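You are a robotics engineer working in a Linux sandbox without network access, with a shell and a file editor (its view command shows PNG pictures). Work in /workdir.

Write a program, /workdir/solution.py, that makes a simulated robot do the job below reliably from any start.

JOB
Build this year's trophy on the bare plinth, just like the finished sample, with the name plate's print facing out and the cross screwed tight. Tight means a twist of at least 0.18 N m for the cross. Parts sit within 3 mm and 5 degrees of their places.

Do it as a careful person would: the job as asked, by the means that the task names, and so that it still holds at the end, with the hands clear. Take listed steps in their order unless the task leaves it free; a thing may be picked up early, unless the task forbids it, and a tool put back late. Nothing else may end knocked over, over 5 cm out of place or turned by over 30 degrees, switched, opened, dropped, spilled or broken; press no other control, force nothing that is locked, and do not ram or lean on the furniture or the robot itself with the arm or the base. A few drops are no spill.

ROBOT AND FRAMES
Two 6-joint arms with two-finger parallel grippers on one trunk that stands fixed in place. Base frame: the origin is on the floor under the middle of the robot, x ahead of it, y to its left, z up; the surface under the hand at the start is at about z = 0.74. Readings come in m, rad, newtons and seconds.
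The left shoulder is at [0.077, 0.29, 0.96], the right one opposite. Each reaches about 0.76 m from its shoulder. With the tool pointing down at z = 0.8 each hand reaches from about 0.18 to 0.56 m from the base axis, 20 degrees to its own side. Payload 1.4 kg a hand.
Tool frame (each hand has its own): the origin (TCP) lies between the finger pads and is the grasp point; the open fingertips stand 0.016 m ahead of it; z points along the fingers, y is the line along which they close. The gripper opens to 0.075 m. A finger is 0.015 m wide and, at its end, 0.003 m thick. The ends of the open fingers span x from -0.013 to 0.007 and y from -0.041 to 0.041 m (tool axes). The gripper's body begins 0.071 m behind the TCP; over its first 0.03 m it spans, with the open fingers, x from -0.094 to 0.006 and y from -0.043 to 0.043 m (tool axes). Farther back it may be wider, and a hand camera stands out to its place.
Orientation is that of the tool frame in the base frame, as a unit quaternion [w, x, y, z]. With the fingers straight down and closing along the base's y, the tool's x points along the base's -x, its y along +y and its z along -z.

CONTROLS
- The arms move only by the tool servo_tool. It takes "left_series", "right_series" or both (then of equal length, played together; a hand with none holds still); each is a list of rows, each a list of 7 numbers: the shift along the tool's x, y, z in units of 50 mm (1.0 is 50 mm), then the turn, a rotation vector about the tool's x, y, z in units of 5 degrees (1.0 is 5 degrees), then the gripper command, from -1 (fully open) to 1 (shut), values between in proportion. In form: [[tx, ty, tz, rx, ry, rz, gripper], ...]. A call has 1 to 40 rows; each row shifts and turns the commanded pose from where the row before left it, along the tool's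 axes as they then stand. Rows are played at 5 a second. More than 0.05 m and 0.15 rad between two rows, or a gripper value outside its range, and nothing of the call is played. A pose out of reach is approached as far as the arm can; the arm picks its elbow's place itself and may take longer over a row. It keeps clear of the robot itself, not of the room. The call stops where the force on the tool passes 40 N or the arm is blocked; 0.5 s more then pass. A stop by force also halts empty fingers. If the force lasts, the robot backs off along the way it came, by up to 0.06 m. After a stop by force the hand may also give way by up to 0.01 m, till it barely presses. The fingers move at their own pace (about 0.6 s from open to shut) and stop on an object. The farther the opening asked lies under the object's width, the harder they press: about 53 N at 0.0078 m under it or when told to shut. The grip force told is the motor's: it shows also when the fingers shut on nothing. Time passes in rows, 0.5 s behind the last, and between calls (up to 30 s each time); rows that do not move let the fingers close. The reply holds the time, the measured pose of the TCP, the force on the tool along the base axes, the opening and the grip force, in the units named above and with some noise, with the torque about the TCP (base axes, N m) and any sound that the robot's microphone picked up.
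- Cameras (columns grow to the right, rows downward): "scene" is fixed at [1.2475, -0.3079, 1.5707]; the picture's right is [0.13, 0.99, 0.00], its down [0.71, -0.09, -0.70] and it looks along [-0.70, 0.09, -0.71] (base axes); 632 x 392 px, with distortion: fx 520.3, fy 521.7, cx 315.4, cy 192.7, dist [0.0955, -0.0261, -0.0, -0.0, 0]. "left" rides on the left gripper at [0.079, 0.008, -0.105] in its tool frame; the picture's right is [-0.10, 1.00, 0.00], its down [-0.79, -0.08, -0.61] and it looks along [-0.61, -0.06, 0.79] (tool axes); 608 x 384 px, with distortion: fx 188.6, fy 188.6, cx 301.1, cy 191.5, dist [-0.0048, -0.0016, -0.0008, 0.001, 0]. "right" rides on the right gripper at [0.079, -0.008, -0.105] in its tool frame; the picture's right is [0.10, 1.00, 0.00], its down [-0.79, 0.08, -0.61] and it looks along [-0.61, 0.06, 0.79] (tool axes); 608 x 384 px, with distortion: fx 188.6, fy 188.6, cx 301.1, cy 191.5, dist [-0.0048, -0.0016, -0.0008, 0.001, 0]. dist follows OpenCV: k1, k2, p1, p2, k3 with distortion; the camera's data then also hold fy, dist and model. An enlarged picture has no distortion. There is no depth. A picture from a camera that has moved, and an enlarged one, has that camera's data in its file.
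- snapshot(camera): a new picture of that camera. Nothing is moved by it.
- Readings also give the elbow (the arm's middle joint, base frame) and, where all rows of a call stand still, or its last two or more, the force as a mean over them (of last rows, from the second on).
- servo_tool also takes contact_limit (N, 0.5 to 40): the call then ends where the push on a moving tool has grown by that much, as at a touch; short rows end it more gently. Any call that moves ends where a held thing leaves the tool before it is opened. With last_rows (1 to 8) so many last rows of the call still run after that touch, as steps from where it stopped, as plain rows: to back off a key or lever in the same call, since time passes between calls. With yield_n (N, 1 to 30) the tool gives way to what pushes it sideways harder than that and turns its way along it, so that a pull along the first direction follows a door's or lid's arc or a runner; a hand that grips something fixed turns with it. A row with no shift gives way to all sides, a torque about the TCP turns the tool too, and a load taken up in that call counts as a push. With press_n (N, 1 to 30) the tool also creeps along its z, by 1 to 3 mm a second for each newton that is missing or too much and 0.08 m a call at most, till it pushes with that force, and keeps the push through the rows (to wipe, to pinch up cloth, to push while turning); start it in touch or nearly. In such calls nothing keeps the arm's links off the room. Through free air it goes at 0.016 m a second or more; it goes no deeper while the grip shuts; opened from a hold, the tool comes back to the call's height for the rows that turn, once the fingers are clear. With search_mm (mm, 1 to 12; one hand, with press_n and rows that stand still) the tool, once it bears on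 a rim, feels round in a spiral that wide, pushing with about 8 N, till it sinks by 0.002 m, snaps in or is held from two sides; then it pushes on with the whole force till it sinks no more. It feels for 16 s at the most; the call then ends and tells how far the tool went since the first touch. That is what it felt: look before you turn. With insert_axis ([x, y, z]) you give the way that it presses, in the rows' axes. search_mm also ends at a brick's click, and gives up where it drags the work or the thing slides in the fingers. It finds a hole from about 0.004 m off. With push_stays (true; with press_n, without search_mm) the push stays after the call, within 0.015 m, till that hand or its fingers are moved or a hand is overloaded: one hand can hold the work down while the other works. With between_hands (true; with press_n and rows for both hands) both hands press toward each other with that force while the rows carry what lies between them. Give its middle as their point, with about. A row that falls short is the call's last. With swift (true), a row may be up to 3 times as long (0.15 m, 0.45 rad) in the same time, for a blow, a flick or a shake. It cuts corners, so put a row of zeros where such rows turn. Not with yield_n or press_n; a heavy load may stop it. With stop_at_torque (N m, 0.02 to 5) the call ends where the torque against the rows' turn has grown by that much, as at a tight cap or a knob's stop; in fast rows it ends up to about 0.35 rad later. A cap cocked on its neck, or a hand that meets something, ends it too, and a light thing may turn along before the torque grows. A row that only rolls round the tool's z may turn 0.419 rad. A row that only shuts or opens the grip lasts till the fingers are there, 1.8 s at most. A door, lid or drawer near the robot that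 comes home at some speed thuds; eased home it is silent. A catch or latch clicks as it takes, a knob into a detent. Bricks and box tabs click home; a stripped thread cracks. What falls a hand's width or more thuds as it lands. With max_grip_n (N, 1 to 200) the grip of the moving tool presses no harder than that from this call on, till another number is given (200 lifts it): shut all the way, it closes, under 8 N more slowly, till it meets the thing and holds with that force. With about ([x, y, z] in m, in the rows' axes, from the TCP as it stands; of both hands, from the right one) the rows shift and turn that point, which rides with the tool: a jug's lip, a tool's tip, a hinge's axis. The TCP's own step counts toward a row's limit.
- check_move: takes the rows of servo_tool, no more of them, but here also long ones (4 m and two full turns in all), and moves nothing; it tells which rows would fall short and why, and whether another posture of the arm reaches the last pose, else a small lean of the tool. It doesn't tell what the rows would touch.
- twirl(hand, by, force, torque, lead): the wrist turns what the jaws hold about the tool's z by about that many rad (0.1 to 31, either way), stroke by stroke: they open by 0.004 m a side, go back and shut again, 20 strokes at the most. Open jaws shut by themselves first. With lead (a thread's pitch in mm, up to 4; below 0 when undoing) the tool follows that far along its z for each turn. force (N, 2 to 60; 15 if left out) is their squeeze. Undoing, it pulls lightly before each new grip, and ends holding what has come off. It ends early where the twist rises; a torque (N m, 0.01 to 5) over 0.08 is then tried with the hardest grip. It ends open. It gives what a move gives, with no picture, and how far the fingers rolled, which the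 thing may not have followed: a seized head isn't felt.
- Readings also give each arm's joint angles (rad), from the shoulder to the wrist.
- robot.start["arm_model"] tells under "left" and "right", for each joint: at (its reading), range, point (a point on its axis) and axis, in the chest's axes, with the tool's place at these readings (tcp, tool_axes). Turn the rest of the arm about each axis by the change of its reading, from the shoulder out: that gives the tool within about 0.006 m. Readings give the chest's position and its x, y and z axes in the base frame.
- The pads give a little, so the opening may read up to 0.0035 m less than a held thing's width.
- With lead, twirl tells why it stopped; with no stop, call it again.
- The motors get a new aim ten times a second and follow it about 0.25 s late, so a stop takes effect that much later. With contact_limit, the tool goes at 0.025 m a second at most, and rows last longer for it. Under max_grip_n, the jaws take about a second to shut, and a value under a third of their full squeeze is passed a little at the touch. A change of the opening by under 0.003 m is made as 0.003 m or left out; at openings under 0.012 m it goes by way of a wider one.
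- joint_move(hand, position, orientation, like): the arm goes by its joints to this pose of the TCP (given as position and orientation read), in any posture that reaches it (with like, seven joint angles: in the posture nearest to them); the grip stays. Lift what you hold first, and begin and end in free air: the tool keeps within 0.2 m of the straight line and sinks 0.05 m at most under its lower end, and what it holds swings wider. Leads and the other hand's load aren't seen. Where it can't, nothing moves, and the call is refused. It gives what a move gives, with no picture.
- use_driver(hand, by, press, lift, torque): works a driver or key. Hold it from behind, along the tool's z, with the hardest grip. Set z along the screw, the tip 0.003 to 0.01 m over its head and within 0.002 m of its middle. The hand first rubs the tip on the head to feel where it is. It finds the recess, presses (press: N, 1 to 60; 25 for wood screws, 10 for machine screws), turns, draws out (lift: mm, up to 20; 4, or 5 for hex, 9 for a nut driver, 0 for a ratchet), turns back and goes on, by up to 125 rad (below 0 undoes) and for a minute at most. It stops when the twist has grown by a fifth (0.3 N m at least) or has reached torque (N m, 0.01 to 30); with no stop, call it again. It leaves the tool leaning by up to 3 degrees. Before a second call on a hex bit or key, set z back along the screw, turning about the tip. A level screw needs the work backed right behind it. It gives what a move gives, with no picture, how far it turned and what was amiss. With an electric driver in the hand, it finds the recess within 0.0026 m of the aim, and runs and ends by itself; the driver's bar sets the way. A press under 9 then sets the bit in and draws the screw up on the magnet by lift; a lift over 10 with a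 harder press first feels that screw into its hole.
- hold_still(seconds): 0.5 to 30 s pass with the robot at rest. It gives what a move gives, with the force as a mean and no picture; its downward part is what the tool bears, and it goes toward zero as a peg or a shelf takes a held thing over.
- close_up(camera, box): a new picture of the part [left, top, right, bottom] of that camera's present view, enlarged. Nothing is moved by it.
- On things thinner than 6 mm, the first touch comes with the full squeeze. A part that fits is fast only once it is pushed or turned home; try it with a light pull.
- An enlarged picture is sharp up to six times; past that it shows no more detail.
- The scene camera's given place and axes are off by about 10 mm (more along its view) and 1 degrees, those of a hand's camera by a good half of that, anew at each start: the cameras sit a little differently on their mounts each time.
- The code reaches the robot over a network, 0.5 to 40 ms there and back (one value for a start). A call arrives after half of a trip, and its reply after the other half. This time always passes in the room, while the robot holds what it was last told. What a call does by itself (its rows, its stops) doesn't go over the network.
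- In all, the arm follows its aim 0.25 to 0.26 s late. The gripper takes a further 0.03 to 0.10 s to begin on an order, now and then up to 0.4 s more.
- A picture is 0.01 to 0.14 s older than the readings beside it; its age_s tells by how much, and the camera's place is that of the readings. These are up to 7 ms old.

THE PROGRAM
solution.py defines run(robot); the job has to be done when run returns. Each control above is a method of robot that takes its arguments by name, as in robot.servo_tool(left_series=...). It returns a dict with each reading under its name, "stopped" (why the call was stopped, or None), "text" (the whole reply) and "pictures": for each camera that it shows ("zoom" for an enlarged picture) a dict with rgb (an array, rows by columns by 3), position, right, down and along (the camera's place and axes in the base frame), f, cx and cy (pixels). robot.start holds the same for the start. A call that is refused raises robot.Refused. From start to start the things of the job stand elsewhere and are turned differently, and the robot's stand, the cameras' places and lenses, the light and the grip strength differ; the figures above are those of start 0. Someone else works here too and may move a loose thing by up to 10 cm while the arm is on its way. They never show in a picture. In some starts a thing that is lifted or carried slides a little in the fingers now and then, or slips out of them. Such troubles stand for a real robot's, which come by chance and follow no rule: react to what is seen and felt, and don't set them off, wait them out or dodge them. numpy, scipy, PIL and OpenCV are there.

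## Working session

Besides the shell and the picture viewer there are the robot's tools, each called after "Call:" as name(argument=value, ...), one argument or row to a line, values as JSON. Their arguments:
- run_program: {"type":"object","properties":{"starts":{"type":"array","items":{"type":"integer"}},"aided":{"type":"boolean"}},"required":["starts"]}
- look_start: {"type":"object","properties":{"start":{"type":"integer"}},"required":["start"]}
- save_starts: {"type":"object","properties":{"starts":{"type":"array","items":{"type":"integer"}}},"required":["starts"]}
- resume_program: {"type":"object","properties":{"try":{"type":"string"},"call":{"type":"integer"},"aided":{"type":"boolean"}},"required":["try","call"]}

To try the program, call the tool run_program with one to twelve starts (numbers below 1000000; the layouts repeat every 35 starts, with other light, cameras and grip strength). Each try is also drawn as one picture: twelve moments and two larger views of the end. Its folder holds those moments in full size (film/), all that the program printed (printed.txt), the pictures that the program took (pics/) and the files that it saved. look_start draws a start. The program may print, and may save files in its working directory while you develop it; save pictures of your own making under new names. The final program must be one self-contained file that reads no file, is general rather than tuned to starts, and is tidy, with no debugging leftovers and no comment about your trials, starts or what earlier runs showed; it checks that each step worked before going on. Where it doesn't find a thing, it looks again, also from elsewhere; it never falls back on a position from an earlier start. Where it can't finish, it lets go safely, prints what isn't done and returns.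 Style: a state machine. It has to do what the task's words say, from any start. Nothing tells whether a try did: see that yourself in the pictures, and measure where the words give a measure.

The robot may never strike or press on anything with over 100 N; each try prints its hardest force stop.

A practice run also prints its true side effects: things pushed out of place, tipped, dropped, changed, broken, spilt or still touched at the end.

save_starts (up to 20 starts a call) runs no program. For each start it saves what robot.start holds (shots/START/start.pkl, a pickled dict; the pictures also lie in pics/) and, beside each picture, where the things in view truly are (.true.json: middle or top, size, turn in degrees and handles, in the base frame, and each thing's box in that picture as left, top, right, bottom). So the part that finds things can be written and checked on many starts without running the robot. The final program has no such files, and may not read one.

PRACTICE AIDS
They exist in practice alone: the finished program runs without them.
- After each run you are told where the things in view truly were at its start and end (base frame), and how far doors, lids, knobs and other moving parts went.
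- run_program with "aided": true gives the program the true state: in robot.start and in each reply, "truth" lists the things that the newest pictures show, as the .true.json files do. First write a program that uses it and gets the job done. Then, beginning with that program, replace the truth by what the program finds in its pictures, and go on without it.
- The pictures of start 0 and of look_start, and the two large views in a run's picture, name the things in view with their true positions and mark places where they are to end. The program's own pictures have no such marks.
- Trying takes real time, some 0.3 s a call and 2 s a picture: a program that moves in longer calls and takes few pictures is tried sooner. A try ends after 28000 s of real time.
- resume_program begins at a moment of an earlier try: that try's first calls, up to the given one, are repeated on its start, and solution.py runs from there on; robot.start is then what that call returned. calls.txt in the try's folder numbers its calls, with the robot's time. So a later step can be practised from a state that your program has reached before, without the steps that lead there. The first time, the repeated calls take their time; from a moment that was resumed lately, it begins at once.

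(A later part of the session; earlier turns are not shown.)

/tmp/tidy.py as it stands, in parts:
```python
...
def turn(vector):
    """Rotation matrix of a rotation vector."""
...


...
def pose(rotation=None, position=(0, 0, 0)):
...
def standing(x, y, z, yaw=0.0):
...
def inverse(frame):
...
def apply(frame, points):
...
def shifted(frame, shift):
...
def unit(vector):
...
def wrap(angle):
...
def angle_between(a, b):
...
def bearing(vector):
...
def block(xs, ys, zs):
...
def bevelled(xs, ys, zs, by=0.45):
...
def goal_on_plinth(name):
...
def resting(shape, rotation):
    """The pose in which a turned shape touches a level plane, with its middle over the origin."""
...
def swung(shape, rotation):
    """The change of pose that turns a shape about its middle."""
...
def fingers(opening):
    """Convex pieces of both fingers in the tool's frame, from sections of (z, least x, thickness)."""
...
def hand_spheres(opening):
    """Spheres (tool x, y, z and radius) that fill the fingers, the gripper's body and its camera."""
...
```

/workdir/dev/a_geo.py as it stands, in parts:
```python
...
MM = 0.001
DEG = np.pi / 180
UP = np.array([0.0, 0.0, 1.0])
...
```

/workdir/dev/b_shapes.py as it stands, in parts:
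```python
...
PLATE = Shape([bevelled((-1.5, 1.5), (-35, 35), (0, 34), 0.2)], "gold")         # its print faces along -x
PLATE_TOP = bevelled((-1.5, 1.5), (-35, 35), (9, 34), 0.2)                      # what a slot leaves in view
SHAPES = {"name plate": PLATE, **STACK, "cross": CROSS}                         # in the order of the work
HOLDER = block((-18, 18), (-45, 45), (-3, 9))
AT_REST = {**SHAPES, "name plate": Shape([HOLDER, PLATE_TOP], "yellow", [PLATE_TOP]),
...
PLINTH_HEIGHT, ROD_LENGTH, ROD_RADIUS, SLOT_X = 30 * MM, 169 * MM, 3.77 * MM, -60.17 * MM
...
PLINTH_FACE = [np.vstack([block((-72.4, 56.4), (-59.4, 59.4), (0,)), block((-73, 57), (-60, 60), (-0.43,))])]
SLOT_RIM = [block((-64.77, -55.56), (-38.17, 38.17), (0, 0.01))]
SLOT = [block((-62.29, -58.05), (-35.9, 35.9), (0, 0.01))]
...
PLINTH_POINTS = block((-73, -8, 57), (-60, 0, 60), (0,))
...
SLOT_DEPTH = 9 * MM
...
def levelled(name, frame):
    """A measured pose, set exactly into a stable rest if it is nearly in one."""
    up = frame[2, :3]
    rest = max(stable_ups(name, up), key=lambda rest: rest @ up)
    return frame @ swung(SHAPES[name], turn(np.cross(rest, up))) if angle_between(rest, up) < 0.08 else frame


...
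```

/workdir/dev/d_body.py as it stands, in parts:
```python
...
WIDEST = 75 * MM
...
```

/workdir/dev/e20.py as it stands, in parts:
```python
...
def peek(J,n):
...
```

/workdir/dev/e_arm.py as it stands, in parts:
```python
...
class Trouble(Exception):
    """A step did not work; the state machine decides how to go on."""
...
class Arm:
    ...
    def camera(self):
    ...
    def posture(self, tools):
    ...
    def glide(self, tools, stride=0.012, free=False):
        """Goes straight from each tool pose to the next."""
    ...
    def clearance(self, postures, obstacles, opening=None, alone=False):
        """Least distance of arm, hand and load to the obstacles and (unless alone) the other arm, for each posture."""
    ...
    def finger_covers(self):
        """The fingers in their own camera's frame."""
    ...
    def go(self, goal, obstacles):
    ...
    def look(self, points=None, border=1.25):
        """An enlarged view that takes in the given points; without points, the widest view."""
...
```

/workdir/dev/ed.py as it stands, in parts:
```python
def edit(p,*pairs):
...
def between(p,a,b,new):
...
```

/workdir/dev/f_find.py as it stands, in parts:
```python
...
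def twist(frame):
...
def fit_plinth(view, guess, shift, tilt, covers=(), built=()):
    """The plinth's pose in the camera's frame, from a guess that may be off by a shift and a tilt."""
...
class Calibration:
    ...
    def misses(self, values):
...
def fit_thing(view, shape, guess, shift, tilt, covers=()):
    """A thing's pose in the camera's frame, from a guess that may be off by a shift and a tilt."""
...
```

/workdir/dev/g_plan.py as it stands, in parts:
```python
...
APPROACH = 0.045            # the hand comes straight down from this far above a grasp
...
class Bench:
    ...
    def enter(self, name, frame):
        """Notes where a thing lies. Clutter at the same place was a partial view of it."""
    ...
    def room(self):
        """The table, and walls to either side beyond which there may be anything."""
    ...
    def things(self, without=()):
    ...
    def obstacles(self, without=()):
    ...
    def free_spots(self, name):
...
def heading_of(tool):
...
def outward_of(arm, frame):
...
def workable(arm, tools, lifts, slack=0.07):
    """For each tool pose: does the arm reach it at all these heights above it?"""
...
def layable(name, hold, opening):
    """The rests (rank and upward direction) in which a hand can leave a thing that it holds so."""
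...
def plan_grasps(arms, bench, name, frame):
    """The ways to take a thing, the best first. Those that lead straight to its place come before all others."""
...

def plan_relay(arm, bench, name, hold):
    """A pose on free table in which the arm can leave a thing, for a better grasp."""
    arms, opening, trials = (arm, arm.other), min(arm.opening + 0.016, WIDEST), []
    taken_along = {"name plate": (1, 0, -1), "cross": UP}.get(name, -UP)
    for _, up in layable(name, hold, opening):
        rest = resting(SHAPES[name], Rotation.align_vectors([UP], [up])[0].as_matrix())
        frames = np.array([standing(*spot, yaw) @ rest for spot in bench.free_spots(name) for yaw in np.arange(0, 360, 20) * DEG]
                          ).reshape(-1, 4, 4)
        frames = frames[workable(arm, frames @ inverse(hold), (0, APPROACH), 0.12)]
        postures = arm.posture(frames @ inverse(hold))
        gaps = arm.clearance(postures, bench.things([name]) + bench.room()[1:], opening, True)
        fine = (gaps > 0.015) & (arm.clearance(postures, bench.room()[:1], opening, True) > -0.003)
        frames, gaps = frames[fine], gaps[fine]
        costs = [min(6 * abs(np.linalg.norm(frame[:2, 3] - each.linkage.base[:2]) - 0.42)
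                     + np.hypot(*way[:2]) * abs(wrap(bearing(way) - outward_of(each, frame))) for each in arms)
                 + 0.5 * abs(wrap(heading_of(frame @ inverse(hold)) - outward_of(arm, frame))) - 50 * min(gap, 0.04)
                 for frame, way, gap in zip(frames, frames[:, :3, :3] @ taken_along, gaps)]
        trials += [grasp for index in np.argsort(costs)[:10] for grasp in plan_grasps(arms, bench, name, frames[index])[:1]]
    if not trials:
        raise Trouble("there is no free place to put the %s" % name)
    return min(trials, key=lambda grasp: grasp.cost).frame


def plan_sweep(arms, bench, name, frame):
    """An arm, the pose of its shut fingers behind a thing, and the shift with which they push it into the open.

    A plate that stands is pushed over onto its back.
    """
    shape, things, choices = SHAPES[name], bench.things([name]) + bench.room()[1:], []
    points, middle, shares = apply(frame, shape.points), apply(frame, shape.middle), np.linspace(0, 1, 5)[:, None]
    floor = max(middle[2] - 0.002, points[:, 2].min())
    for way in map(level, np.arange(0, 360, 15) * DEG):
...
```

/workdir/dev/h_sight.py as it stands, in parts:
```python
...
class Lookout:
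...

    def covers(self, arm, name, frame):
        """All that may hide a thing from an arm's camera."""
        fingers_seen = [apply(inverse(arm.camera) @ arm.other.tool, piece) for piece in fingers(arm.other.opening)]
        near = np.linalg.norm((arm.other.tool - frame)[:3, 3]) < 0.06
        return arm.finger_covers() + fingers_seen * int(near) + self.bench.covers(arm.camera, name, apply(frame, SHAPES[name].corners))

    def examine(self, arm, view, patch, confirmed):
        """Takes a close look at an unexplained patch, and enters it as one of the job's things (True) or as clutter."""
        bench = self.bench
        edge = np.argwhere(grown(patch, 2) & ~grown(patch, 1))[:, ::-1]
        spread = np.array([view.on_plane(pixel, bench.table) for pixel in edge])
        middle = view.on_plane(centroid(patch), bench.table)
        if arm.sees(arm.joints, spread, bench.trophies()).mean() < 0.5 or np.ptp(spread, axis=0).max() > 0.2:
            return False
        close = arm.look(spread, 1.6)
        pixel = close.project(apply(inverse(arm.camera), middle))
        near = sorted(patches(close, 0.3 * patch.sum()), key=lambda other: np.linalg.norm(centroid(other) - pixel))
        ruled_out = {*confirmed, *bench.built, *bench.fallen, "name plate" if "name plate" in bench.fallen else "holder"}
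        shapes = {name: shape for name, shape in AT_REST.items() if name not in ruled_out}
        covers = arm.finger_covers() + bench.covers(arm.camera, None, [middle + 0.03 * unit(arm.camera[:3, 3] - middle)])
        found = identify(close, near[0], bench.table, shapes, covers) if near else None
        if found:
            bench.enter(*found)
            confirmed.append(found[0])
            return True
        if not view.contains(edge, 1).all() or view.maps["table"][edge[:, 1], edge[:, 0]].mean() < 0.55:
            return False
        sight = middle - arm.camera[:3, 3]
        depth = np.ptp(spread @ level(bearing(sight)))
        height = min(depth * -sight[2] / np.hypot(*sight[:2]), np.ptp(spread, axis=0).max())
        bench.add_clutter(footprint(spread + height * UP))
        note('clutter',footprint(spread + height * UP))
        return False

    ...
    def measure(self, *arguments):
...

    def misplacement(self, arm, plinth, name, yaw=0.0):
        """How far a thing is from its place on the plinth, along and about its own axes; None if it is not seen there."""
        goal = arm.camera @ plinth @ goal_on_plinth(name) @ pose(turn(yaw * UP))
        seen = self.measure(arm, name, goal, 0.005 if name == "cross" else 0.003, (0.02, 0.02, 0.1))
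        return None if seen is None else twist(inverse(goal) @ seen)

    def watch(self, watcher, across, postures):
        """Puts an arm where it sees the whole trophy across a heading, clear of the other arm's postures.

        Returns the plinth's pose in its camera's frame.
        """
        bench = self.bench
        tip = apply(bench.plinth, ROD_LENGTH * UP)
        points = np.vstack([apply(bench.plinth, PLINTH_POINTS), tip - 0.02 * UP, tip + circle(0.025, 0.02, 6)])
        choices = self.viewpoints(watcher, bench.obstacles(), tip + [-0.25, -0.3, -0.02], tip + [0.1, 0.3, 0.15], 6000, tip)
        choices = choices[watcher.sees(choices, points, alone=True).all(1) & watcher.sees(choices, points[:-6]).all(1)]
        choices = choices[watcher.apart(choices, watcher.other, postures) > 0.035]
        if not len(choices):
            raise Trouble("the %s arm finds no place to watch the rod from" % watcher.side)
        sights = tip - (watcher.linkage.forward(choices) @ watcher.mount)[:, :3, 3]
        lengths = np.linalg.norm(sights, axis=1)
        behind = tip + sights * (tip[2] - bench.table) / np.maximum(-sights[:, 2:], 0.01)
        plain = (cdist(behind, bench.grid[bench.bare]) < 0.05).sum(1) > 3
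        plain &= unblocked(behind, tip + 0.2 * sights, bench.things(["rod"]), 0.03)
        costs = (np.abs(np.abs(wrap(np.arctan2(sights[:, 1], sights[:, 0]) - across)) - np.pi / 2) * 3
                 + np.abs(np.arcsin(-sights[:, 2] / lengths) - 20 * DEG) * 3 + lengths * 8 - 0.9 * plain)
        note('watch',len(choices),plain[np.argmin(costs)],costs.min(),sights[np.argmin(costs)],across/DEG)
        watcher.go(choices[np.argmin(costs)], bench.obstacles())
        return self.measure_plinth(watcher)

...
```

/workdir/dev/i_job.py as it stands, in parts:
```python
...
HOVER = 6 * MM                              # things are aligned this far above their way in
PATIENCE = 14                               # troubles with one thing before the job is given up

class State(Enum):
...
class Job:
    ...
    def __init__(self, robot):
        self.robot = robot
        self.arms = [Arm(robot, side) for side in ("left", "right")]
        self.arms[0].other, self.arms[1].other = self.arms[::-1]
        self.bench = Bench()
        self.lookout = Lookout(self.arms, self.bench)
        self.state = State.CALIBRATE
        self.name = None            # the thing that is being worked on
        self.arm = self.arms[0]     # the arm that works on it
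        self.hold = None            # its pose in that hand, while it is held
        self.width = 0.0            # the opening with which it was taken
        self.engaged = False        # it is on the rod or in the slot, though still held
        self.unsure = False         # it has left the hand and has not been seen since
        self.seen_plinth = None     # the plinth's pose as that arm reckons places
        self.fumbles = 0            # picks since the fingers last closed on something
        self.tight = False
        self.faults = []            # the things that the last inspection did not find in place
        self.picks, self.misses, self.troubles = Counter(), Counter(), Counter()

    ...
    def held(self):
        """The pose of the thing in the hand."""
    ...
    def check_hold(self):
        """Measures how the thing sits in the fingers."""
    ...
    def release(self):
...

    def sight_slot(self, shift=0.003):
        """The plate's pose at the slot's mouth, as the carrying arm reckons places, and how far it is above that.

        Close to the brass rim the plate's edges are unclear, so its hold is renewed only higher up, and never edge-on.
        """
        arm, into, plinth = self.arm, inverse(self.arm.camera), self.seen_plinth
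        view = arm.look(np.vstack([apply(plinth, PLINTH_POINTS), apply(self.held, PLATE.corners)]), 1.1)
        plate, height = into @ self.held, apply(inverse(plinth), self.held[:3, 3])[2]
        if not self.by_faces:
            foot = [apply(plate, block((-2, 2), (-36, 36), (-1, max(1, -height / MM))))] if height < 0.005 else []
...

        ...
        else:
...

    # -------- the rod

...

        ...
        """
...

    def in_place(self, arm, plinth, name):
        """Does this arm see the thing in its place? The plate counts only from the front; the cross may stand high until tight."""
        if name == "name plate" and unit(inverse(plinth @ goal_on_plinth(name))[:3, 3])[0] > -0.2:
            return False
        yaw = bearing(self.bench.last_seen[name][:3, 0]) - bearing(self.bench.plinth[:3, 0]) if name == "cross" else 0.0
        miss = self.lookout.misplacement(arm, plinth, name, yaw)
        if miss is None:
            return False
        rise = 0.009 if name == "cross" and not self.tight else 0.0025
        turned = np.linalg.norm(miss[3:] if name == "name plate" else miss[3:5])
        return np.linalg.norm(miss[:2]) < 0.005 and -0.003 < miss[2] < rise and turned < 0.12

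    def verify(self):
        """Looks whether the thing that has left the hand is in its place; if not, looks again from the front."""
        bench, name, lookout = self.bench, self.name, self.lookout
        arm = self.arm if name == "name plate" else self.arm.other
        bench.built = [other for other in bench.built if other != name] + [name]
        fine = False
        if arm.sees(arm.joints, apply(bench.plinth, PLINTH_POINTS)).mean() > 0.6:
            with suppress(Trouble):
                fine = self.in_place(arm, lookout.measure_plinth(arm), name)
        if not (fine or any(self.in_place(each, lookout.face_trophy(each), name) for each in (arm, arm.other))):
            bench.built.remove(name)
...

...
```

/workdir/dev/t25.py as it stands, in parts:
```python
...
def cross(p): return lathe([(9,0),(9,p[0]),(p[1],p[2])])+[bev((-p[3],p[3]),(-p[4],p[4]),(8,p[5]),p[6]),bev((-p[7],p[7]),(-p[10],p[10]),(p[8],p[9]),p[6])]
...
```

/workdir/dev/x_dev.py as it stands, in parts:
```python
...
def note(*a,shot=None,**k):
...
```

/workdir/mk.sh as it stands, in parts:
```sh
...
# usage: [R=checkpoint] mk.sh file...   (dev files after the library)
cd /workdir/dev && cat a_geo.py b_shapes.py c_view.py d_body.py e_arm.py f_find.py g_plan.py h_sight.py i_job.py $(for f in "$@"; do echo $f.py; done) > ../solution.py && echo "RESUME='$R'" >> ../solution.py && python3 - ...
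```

```bash
cd /workdir && mkdir -p bak/dev_9 && cp dev/[a-i]_*.py bak/dev_9/ && cat dev/ed.py && cat > dev/t75.py <<'EOF'
from ed import *
edit('b_shapes',
('''PLATE_TOP = bevelled((-1.5, 1.5), (-35, 35), (9, 34), 0.2)                      # what a slot leaves in view
''','''PLATE_TOP = bevelled((-1.5, 1.5), (-35, 35), (9, 34), 0.2)                      # what a slot leaves in view
PLATE_FOOT = block((-2, 2), (-38, 38), (-1, 9))                                 # what it hides
'''),
('''    return frame @ swung(SHAPES[name], turn(np.cross(rest, up))) if angle_between(rest, up) < 0.08 else frame
''','''    doubt = 0.13 if name == "name plate" and rest[0] else 0.08
    return frame @ swung(SHAPES[name], turn(np.cross(rest, up))) if angle_between(rest, up) < doubt else frame
'''))
between('h_sight','    def covers(self, arm, name, frame):','    def examine(','''    def covers(self, arm, name, frame):
        """All that may hide a thing from an arm's camera."""
        bench, into = self.bench, inverse(arm.camera)
        covers = arm.finger_covers() + bench.covers(arm.camera, name, apply(frame, SHAPES[name].corners))
        if np.linalg.norm((arm.other.tool - frame)[:3, 3]) < 0.06:
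            covers += [apply(into @ arm.other.tool, piece) for piece in fingers(arm.other.opening)]
        if name == "name plate" and np.linalg.norm((bench.plinth @ goal_on_plinth(name) - frame)[:3, 3]) < 0.014:
            covers.append(apply(into @ frame, PLATE_FOOT))
        return covers

''')
between('h_sight','    def misplacement(','    def watch(','')
between('i_job','    def in_place(','    def verify(','''    def in_place(self, arm, plinth, name):
        """Does this arm see the thing in its place? The cross may stand high until it is tight.

        The plate counts only from the front. If it is seen askew, it is noted as loose.
        """
        bench, is_plate = self.bench, name == "name plate"
        if is_plate and unit(inverse(plinth @ goal_on_plinth(name))[:3, 3])[0] > -0.2:
            return False
        yaw = bearing(bench.last_seen[name][:3, 0]) - bearing(bench.plinth[:3, 0]) if name == "cross" else 0.0
        goal = arm.camera @ plinth @ goal_on_plinth(name) @ pose(turn(yaw * UP))
        seen = self.lookout.measure(arm, name, goal, 0.005 if name == "cross" else 0.003, PLATE_PLAY if is_plate else (0.02, 0.02, 0.1))
        if seen is None:
            return False
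        miss, rise = twist(inverse(goal) @ seen), 0.009 if name == "cross" and not self.tight else 0.0025
        turned = np.linalg.norm(miss[3:] * ((2.5, 1, 1) if is_plate else (1, 1, 0)))
        fine = np.linalg.norm(miss[:2]) < 0.005 and -0.003 < miss[2] < rise and turned < 0.12
        bench.loose.pop(name, None)
        if is_plate and not fine:
            bench.enter(name, seen)
        return fine

''')
between('i_job','    def sight_slot(','    # -------- the rod','''    def watch_plate(self, plate):
        """How the held plate is shifted and turned in its own plane from a pose on the plinth, as the other arm sees it."""
        watcher = self.arm.other
        guess = watcher.camera @ self.watched_plinth @ plate
        seen = self.lookout.measure(watcher, "name plate", guess, 0.003, PLATE_PLAY)
        eye = apply(inverse(guess), watcher.camera[:3, 3])
        note('watched',unit(eye),None if seen is None else (twist(inverse(guess)@seen)/MM).round(1))
        if seen is None or abs(unit(eye)[0]) < 0.3:
            return np.eye(4)
        change = inverse(guess) @ seen
        if np.trace(change[:3, :3]) < 2:
            self.hold = self.hold @ change
            raise Trouble("the name plate is held the wrong way round")
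        ray = apply(change, PLATE.middle) - eye
        return shifted(swung(PLATE, turn(twist(change)[3:] * (1, 0, 0))), eye - ray * eye[0] / ray[0] - PLATE.middle)

    def sight_slot(self, shift=0.003):
        """The plate's pose at the slot's mouth, as the carrying arm reckons places, and how far its higher end is above that.

        Close to the brass rim the plate's edges are unclear, so its own camera renews its hold only higher up.
        """
        arm, into, plinth = self.arm, inverse(self.arm.camera), self.seen_plinth
        view = arm.look(np.vstack([apply(plinth, PLINTH_POINTS), apply(self.held, PLATE.corners)]), 1.1)
        plate, height = into @ self.held, apply(inverse(plinth), self.held[:3, 3])[2]
        if not self.by_faces:
            foot = [apply(plate, block((-2, 2), (-36, 36), (-1, max(1, -height / MM))))] if height < 0.005 else []
            fit = fit_thing(view, PLATE, plate, 0.002, 0.02, arm.finger_covers() + foot)
            note('plate',fit.support,'hold',(twist(inverse(plate)@fit.frame)/MM).round(1))
            if fit.support < 0.5:
                raise Trouble("the name plate was not found in the picture")
            plate, self.hold = fit.frame, self.hold if foot else arm.mount @ fit.frame
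        slot = fit_plinth(view, into @ plinth, shift, 0.015, arm.finger_covers() + [apply(plate, PLATE.points)])
        note('slot',slot.support,'miss',(twist(inverse(slot.frame @ pose(None, (SLOT_X, 0, 0))) @ plate)/MM).round(1),fit=(PLATE.pieces,plate),f2=(PLINTH_FACE,slot.frame),f3=(SLOT_RIM,slot.frame),f4=(SLOT,slot.frame))
        self.bench.plinth_lost = slot.support < 0.6
        if self.bench.plinth_lost:
            raise Trouble("the slot was not found in the picture")
        self.seen_plinth = arm.camera @ slot.frame
        if self.watched_plinth is not None:
            plate = plate @ self.watch_plate(inverse(slot.frame) @ plate)
            note('  so',(twist(inverse(slot.frame @ pose(None, (SLOT_X, 0, 0))) @ plate)/MM).round(1))
            self.hold = arm.mount @ plate
        ends = apply(inverse(slot.frame) @ plate, block((0,), (-35, 35), (0,)))
        return self.seen_plinth @ pose(None, (SLOT_X, 0, 0)), ends[:, 2].max()

    def insert_plate(self):
        """Stands the plate in its slot. Where it lands on the rim instead, it is lifted and aligned anew."""
        arm, bench = self.arm, self.bench
        arm.load, self.seen_plinth, self.watched_plinth = None, bench.plinth, None
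        postures = arm.posture(np.array([bench.plinth @ pose(None, (SLOT_X, 0, lift)) @ inverse(self.hold) for lift in (0.04, -0.01)]))
        self.lookout.rest(arm.other, bench.obstacles())
        if self.by_faces:
            with suppress(Trouble):
                self.watched_plinth = self.lookout.watch(arm.other, bearing(bench.plinth[:3, 1]), [arm.joints, *postures])
        arm.go(postures[0], bench.obstacles())
        for _ in range(4):
            self.check_hold()
            mouth, height = self.sight_slot(0.008)
            arm.glide([shifted(mouth @ inverse(self.hold), 0.012 * UP)], free=True)
            mouth, height = self.enter(self.sight_slot, (0.0005, 0.0006), 0.007, 0.003)
            for beyond in (0.003, 0.006, 0.009):
                arm.glide([shifted(mouth @ inverse(self.hold), -(SLOT_DEPTH + beyond) * UP)], 0.002)
                mouth, height = self.sight_slot()
                if not -SLOT_DEPTH / 2 <= height < -0.002:
                    break
            if height < -SLOT_DEPTH / 2:
                break
            self.misses[self.name] += 1
            arm.glide([shifted(arm.tool, 0.04 * UP)], free=True)
        else:
            raise Trouble("the name plate did not go into its slot")
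        self.release()
        arm.glide([shifted(arm.tool, APPROACH * UP)])
        peek(self,'name plate')
        return State.VERIFY

''')
edit('i_job',
('''PATIENCE = 14 ''','''PLATE_PLAY = (0.08, 0.02, 0.05)             # how far the plate may be turned near its slot, about each of its axes
PATIENCE = 14 '''),
('''        self.fumbles = 0            # picks''','''        self.watched_plinth = None  # its pose in the other arm's camera, while that watches the plate
        self.fumbles = 0            # picks'''))
between('g_plan','def plan_relay(','def plan_sweep(','''def leavings(name, hold, opening, held):
    """The poses over the origin in which a hand can leave a thing: lying still, or else as it is held and as low as can be."""
    shape, spheres = SHAPES[name], hand_spheres(opening)
    rest = resting(shape, held[:3, :3])
    lowest = np.min(apply(rest @ inverse(hold), spheres[:, :3])[:, 2] - spheres[:, 3])
    return ([resting(shape, Rotation.align_vectors([UP], [up])[0].as_matrix()) for _, up in layable(name, hold, opening)]
            + [shifted(rest, max(-lowest, 0) * UP)])


def plan_relay(arm, bench, name, hold):
    """A pose on free table in which the arm can leave a thing, for a better grasp."""
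    arms, opening, trials = (arm, arm.other), min(arm.opening + 0.016, WIDEST), []
    taken_along = {"name plate": (1, 0, -1), "cross": UP}.get(name, -UP)
    rests = leavings(name, hold, opening, arm.tool @ hold)
    for rest in rests:
        if trials and rest is rests[-1]:
            break
        frames = np.array([standing(*spot, yaw) @ rest for spot in bench.free_spots(name) for yaw in np.arange(0, 360, 20) * DEG]
                          ).reshape(-1, 4, 4)
        frames = frames[workable(arm, frames @ inverse(hold), (0, APPROACH), 0.12)]
        postures = arm.posture(frames @ inverse(hold))
        gaps = arm.clearance(postures, bench.things([name]) + bench.room()[1:], opening, True)
        fine = (gaps > 0.015) & (arm.clearance(postures, bench.room()[:1], opening, True) > -0.003)
        frames, gaps = frames[fine], gaps[fine]
        costs = [min(6 * abs(np.linalg.norm(frame[:2, 3] - each.linkage.base[:2]) - 0.42)
                     + np.hypot(*way[:2]) * abs(wrap(bearing(way) - outward_of(each, frame))) for each in arms)
                 + 0.5 * abs(wrap(heading_of(frame @ inverse(hold)) - outward_of(arm, frame))) - 50 * min(gap, 0.04)
                 for frame, way, gap in zip(frames, frames[:, :3, :3] @ taken_along, gaps)]
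        trials += [(min((grasp.cost for grasp in plan_grasps(arms, bench, name, frame)), default=np.inf), frame)
                   for frame in frames[np.argsort(costs)[:10]]]
    if not trials:
        raise Trouble("there is no free place to put the %s" % name)
    return min(trials, key=lambda trial: trial[0])[1]


''')
EOF
cd dev && python3 t75.py; cd .. && cat mk.sh && cat dev/x_dev.py | head -80; python3 lay.py 2>/dev/null | head -40
```

```text
def edit(p,*pairs):
    p='/workdir/dev/'+p+'.py';s=open(p).read()
    for a,b in pairs:
        assert s.count(a)==1,(p,a,s.count(a))
        s=s.replace(a,b)
    open(p,'w').write(s)
def between(p,a,b,new):
    p='/workdir/dev/'+p+'.py';s=open(p).read();i=s.index(a);j=s.index(b,i) if b else len(s);open(p,'w').write(s[:i]+new+s[j:])
#!/bin/bash
# usage: [R=checkpoint] mk.sh file...   (dev files after the library)
cd /workdir/dev && cat a_geo.py b_shapes.py c_view.py d_body.py e_arm.py f_find.py g_plan.py h_sight.py i_job.py $(for f in "$@"; do echo $f.py; done) > ../solution.py && echo "RESUME='$R'" >> ../solution.py && python3 -m py_compile ../solution.py && rm -rf ../__pycache__

import pickle,os,time,traceback
np.set_printoptions(precision=2,suppress=True,linewidth=200)
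DEV=dict(calls=0,shots=[],t0=time.time())
def LOG(*a):
    if 'solution' in globals().get('__file__','solution'): print(*a,file=open('log.txt','a'))
    else: print(*a)
class Counted:
    def __init__(s,r): s.r=r;s.start=r.start;s.Refused=r.Refused
    def __getattr__(s,n):
        def f(**k):
            if n=='servo_tool' and DEV.get('slip') is not None:
                key=DEV['slip'][0]+'_series';R=k.get(key,())
                if len(R)>=8:
                    i=int(DEV['slip'][1]*(len(R)-4))
                    for r in R[i:i+3]: r[6]=max(-1,1-2*(DEV['slip'][2]+.008)/WIDEST)
                    LOG('   DROP at row %d of %d'%(i,len(R)));DEV['slip']=None
            DEV['calls']+=1;x=getattr(s.r,n)(**k)
            if x.get('stopped') or 'sound' in x['text'].lower(): print('   !',DEV['calls'],x.get('stopped'),[l for l in x['text'].split('\n') if 'sound' in l.lower()])
            for t in x.get('truth',()): DEV.setdefault('T',{})[t['name']]=t
            return x
        return f
    def __reduce__(s): return (int,())
def note(*a,shot=None,**k):
    if shot:
        A,p=shot;DEV['shots'].append(dict(pic={k:v for k,v in p.items() if k!='rgb'},jpg=cv2.imencode('.png',p['rgb'])[1],side=A.side,links=A.links,camera=A.camera,mount=A.mount,w=A.opening,call=DEV['calls'],colour=A.table_colour,fits=[],notes=[]));return
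    text=' '.join('%.2f'%x if isinstance(x,float) else str(x) for x in a)
    if k and DEV['shots']: DEV['shots'][-1]['fits']+=list(k.values());DEV['shots'][-1]['notes'].append(text)
    if a: LOG('%d[%d]'%(DEV['calls'],len(DEV['shots'])-1),text)
def checkpoint(J,label):
    for A in J.arms: A.reply={k:v for k,v in A.reply.items() if k!='pictures'}
    pickle.dump((J.__dict__ and flat(J),DEV['calls'],DEV.get('T')),open('ck_%04d_%s.pkl'%(DEV['calls'],label.replace(' ','_')),'wb'))
class Pk(pickle.Pickler):
    def persistent_id(s,o): return o.__name__ if isinstance(o,type) and globals().get(o.__name__) is o and o.__module__==__name__ else None
class Up(pickle.Unpickler):
    def persistent_load(s,n): return globals()[n]
def flat(J):
    import io;b=io.BytesIO();Pk(b).dump(J);return b.getvalue()
def restore(path,robot):
    if '*' in path:
        import glob
        return restore(min(glob.glob(path),key=lambda p:sum(np.abs(np.array(A.reply[A.side+'_joint angles'])-robot.start[A.side+'_joint angles']).sum() for A in restore(p,None).arms)),robot)
    import io;b,DEV['calls'],DEV['T']=pickle.load(open(path,'rb'));J=Up(io.BytesIO(b)).load()
    for A in J.arms: A.robot=robot;A.__dict__.setdefault("weight",0.)
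    return J
def run(robot):
    robot=Counted(robot);DEV['T']={t['name']:t for t in robot.start.get('truth',())}
    try: main(robot)
    except Exception: traceback.print_exc()
    pickle.dump(DEV['shots'],open('shots.pkl','wb'));pickle.dump(DEV.get('nudges'),open('nudges.pkl','wb'));print('real time %.0f'%(time.time()-DEV['t0']))
def weigh(A,name):
    if not WEIGH: return
    A.ease();q=A.joints;r=[]
    for s in (1,-1,1,-1,1,-1):
        A.follow([q+s*np.array([0,0,.012,.02,0,0])],.01);A.play([A.aim]*2);r.append(A.aim-A.motors-SAG)
    A.move([q]);g=-A.linkage.weight_torques(q,1.)/STIFFNESS
    print('   weigh',name,'model %.2f'%A.weight,'J3,J4:',(np.mean(r,0)/g)[2:4])
WEIGH=False
_restore=restore
def restore(path,robot):
    J=_restore(path,robot);d=J.bench.__dict__
    d.setdefault('fallen',set());J.__dict__.setdefault('misses',Counter());J.__dict__.setdefault('fumbles',0)
    if 'holder' in J.bench.loose or d.pop('holder_empty',0): d['fallen'].add('name plate')
    return J
0 11 pl ([0.52, -0.01], -90.0) np ([0.57, -0.271], -93.0) cr ([0.34, 0.019], 64.0) 98 tr None far 0.68 near 0.35 md 0.067 tilts {0, 98} z 0.74 [ 1.2 -0.3  1.6] 520.3
1 11 pl ([0.37, -0.01], -90.0) np ([0.534, -0.293], -98.0) cr ([0.262, -0.228], 128.0) 98 tr ([0.676, 0.052], -122.0) far 0.56 near 0.21 md 0.067 tilts {0, 98} z 0.74 [ 0.9 -1.   1.6] 520.3
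2 11 pl ([0.47, -0.11], -90.0) np ([0.512, -0.309], -107.0) cr ([0.385, -0.275], 33.0) 98 tr None far 0.65 near 0.25 md 0.081 tilts {0, 98} z 0.74 [ 1.1 -0.5  1.5] 488.4
3 11 pl ([0.42, -0.11], -90.0) np ([0.486, -0.44], -93.0) cr ([0.433, -0.246], -143.0) 98 tr ([0.668, -0.036], -93.0) far 0.62 near 0.24 md 0.061 tilts {0, 98} z 0.74 [ 0.9 -0.5  1.6] 462.8
4 11 pl ([0.42, 0.09], -90.0) np ([0.536, -0.242], -68.0) cr ([0.609, 0.044], 62.0) 98 tr ([0.581, 0.211], -105.0) far 0.61 near 0.22 md 0.095 tilts {0, 98} z 0.74 [ 0.3 -0.3  1.8] 443.2
5 11 pl ([0.47, -0.01], -90.0) np ([0.665, -0.217], -115.0) cr ([0.45, -0.132], 101.0) 98 tr None far 0.61 near 0.27 md 0.067 tilts {0, 98} z 0.74 [ 0.7 -0.5  2.1] 520.3
6 11 pl ([0.42, -0.06], -90.0) np ([0.459, -0.367], -66.0) cr ([0.575, -0.18], 162.0) 98 tr None far 0.55 near 0.23 md 0.066 tilts {0, 98} z 0.74 [0.8 0.6 1.6] 520.3
7 11 pl ([0.52, -0.01], -90.0) np ([0.703, -0.273], -74.0) cr ([0.408, -0.139], -12.0) 98 tr None far 0.70 near 0.38 md 0.089 tilts {0, 98} z 0.74 [ 1.3 -0.2  1.4] 520.3
8 11 pl ([0.42, 0.04], -90.0) np ([0.615, -0.217], -69.0) cr ([0.423, 0.177], 3.0) 98 tr None far 0.56 near 0.28 md 0.055 tilts {0, 98} z 0.74 [ 0.8 -0.3  1.6] 440.5
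9 11 pl None np ([0.551, -0.194], -99.0) cr ([0.554, -0.401], 165.0) 98 tr None far 0.66 near 0.35 md 0.075 tilts {0, 98} z 0.74 [ 0.9 -1.   1.9] 520.3
10 11 pl ([0.47, 0.09], -90.0) np ([0.462, -0.271], -81.0) cr ([0.61, 0.177], -150.0) 98 tr None far 0.60 near 0.32 md 0.079 tilts {0, 98} z 0.74 [0.9 0.7 1.5] 512.2
11 11 pl ([0.42, -0.01], -90.0) np ([0.625, -0.181], -125.0) cr ([0.313, -0.267], -160.0) 98 tr ([0.576, 0.102], -89.0) far 0.58 near 0.26 md 0.063 tilts {0, 98} z 0.74 [ 0.4 -0.4  1.8] 286.8
12 11 pl ([0.47, 0.09], -90.0) np ([0.434, -0.233], -80.0) cr ([0.58, -0.065], -155.0) 98 tr ([0.672, 0.215], -66.0) far 0.57 near 0.25 md 0.074 tilts {0, 98} z 0.74 [ 1.3 -0.2  1.9] 520.3
13 11 pl ([0.42, -0.11], -90.0) np ([0.487, -0.438], -71.0) cr ([0.452, 0.009], -83.0) 98 tr None far 0.58 near 0.27 md 0.085 tilts {0, 98} z 0.74 [0.3 0.4 2.1] 520.3
14 11 pl ([0.37, -0.06], -90.0) np ([0.348, -0.26], -118.0) cr ([0.441, -0.427], 2.0) 98 tr ([0.671, 0.028], -74.0) far 0.53 near 0.16 md 0.073 tilts {0, 98} z 0.74 [ 0.4 -0.6  1.7] 459.7
15 11 pl ([0.37, 0.04], -90.0) np ([0.522, -0.225], -64.0) cr ([0.325, -0.114], -94.0) 98 tr ([0.654, 0.147], -115.0) far 0.49 near 0.23 md 0.061 tilts {0, 98} z 0.74 [ 0.7 -0.9  1.4] 516.3
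16 11 pl ([0.42, 0.09], -90.0) np ([0.398, -0.255], -119.0) cr ([0.535, 0.158], 149.0) 98 tr None far 0.66 near 0.26 md 0.073 tilts {0, 98} z 0.74 [ 1.1 -0.2  1.5] 488.2
17 11 pl ([0.37, -0.01], -90.0) np ([0.35, -0.293], -90.0) cr ([0.294, -0.207], -43.0) 98 tr None far 0.53 near 0.16 md 0.103 tilts {0, 98} z 0.74 [ 1.1 -0.5  1.5] 520.3
18 11 pl ([0.52, -0.11], -90.0) np ([0.544, -0.466], -58.0) cr ([0.367, -0.466], -13.0) 98 tr None far 0.63 near 0.35 md 0.064 tilts {0, 98} z 0.74 [0.9 0.6 1.4] 520.3
19 11 pl ([0.42, -0.11], -90.0) np ([0.532, -0.324], -102.0) cr ([0.31, -0.023], -19.0) 98 tr None far 0.54 near 0.28 md 0.075 tilts {0, 98} z 0.74 [ 0.9 -0.7  1.5] 466.2
20 11 pl ([0.47, 0.04], -90.0) np ([0.552, -0.275], -84.0) cr ([0.447, -0.084], -77.0) 98 tr ([0.721, 0.088], -81.0) far 0.63 near 0.28 md 0.113 tilts {0, 98} z 0.74 [ 1.1 -0.4  1.6] 520.3
21 11 pl ([0.42, -0.11], -90.0) np ([0.619, -0.423], -67.0) cr ([0.375, -0.266], -31.0) 98 tr None far 0.57 near 0.21 md 0.060 tilts {0, 98} z 0.74 [ 1.1 -0.5  1.6] 505.0
22 11 pl ([0.47, -0.01], -90.0) np ([0.45, -0.192], -56.0) cr ([0.319, -0.349], -24.0) 98 tr None far 0.62 near 0.26 md 0.086 tilts {0, 98} z 0.74 [ 0.6 -0.5  1.9] 379.8
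23 11 pl ([0.47, -0.06], -90.0) np ([0.537, -0.252], -88.0) cr ([0.503, 0.092], 78.0) 98 tr None far 0.61 near 0.29 md 0.056 tilts {0, 98} z 0.74 [ 1.1 -0.6  1.8] 520.3
24 11 pl ([0.42, -0.01], -90.0) np ([0.519, -0.298], -70.0) cr ([0.477, 0.121], 41.0) 98 tr None far 0.58 near 0.24 md 0.081 tilts {0, 98} z 0.74 [0.6 0.6 1.6] 459.9
25 11 pl ([0.42, 0.04], -90.0) np ([0.455, -0.316], -95.0) cr ([0.619, 0.127], -108.0) 98 tr None far 0.64 near 0.20 md 0.094 tilts {0, 98} z 0.74 [ 1.2 -0.3  1.5] 520.3
26 11 pl ([0.42, -0.11], -90.0) np ([0.528, -0.39], -109.0) cr ([0.43, 0.015], -39.0) 98 tr None far 0.54 near 0.20 md 0.064 tilts {0, 98} z 0.74 [ 0.8 -0.7  1.6] 510.5
27 11 pl ([0.42, -0.06], -90.0) np ([0.475, -0.423], -113.0) cr ([0.268, -0.379], 45.0) 98 tr ([0.58, 0.011], -94.0) far 0.65 near 0.17 md 0.068 tilts {0, 98} z 0.74 [ 0.4 -0.6  2.1] 520.3
28 11 pl ([0.42, -0.06], -90.0) np ([0.541, -0.232], -74.0) cr ([0.25, -0.25], -137.0) 98 tr None far 0.56 near 0.20 md 0.065 tilts {0, 98} z 0.74 [1.1 0.6 1.4] 520.3
29 11 pl ([0.52, -0.06], -90.0) np ([0.7, -0.354], -70.0) cr ([0.509, -0.166], 118.0) 98 tr None far 0.64 near 0.33 md 0.100 tilts {0, 98} z 0.74 [ 1.1 -0.6  1.4] 477.5
30 11 pl ([0.42, 0.04], -90.0) np ([0.601, -0.235], -91.0) cr ([0.303, -0.072], 173.0) 98 tr ([0.594, 0.132], -77.0) far 0.56 near 0.20 md 0.077 tilts {0, 98} z 0.74 [ 1.1 -0.3  1.5] 520.3
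31 11 pl None np ([0.584, -0.38], -119.0) cr ([0.531, 0.075], 36.0) 98 tr None far 0.62 near 0.25 md 0.085 tilts {0, 98} z 0.74 [ 1.5 -0.6  1.6] 520.3
32 11 pl ([0.47, -0.01], -90.0) np ([0.58, -0.336], -85.0) cr ([0.331, -0.026], -130.0) 98 tr None far 0.60 near 0.24 md 0.069 tilts {0, 98} z 0.74 [0.9 0.6 1.6] 504.2
33 11 pl ([0.47, 0.09], -90.0) np ([0.507, -0.113], -79.0) cr ([0.389, -0.026], 121.0) 98 tr None far 0.66 near 0.24 md 0.083 tilts {0, 98} z 0.74 [0.9 0.7 1.6] 517.1
34 11 pl ([0.42, -0.11], -90.0) np ([0.413, -0.442], -80.0) cr ([0.297, -0.394], 161.0) 98 tr ([0.652, -0.07], -65.0) far 0.62 near 0.22 md 0.063 tilts {0, 98} z 0.74 [0.9 0.5 1.5] 520.3
```

```bash
cd /workdir && sed -i "s/J.__dict__.setdefault('fumbles',0)/J.__dict__.setdefault('fumbles',0);J.__dict__.setdefault('watched_plinth',None)/" dev/x_dev.py && grep -n misplacement dev/[a-i]_*.py; ./mk.sh x_truth x_dev e29 && python3 build.py /tmp/tidy.py
```

```text
unused: []
undefined: set()
long: [] lines 2605
suspect: []
```

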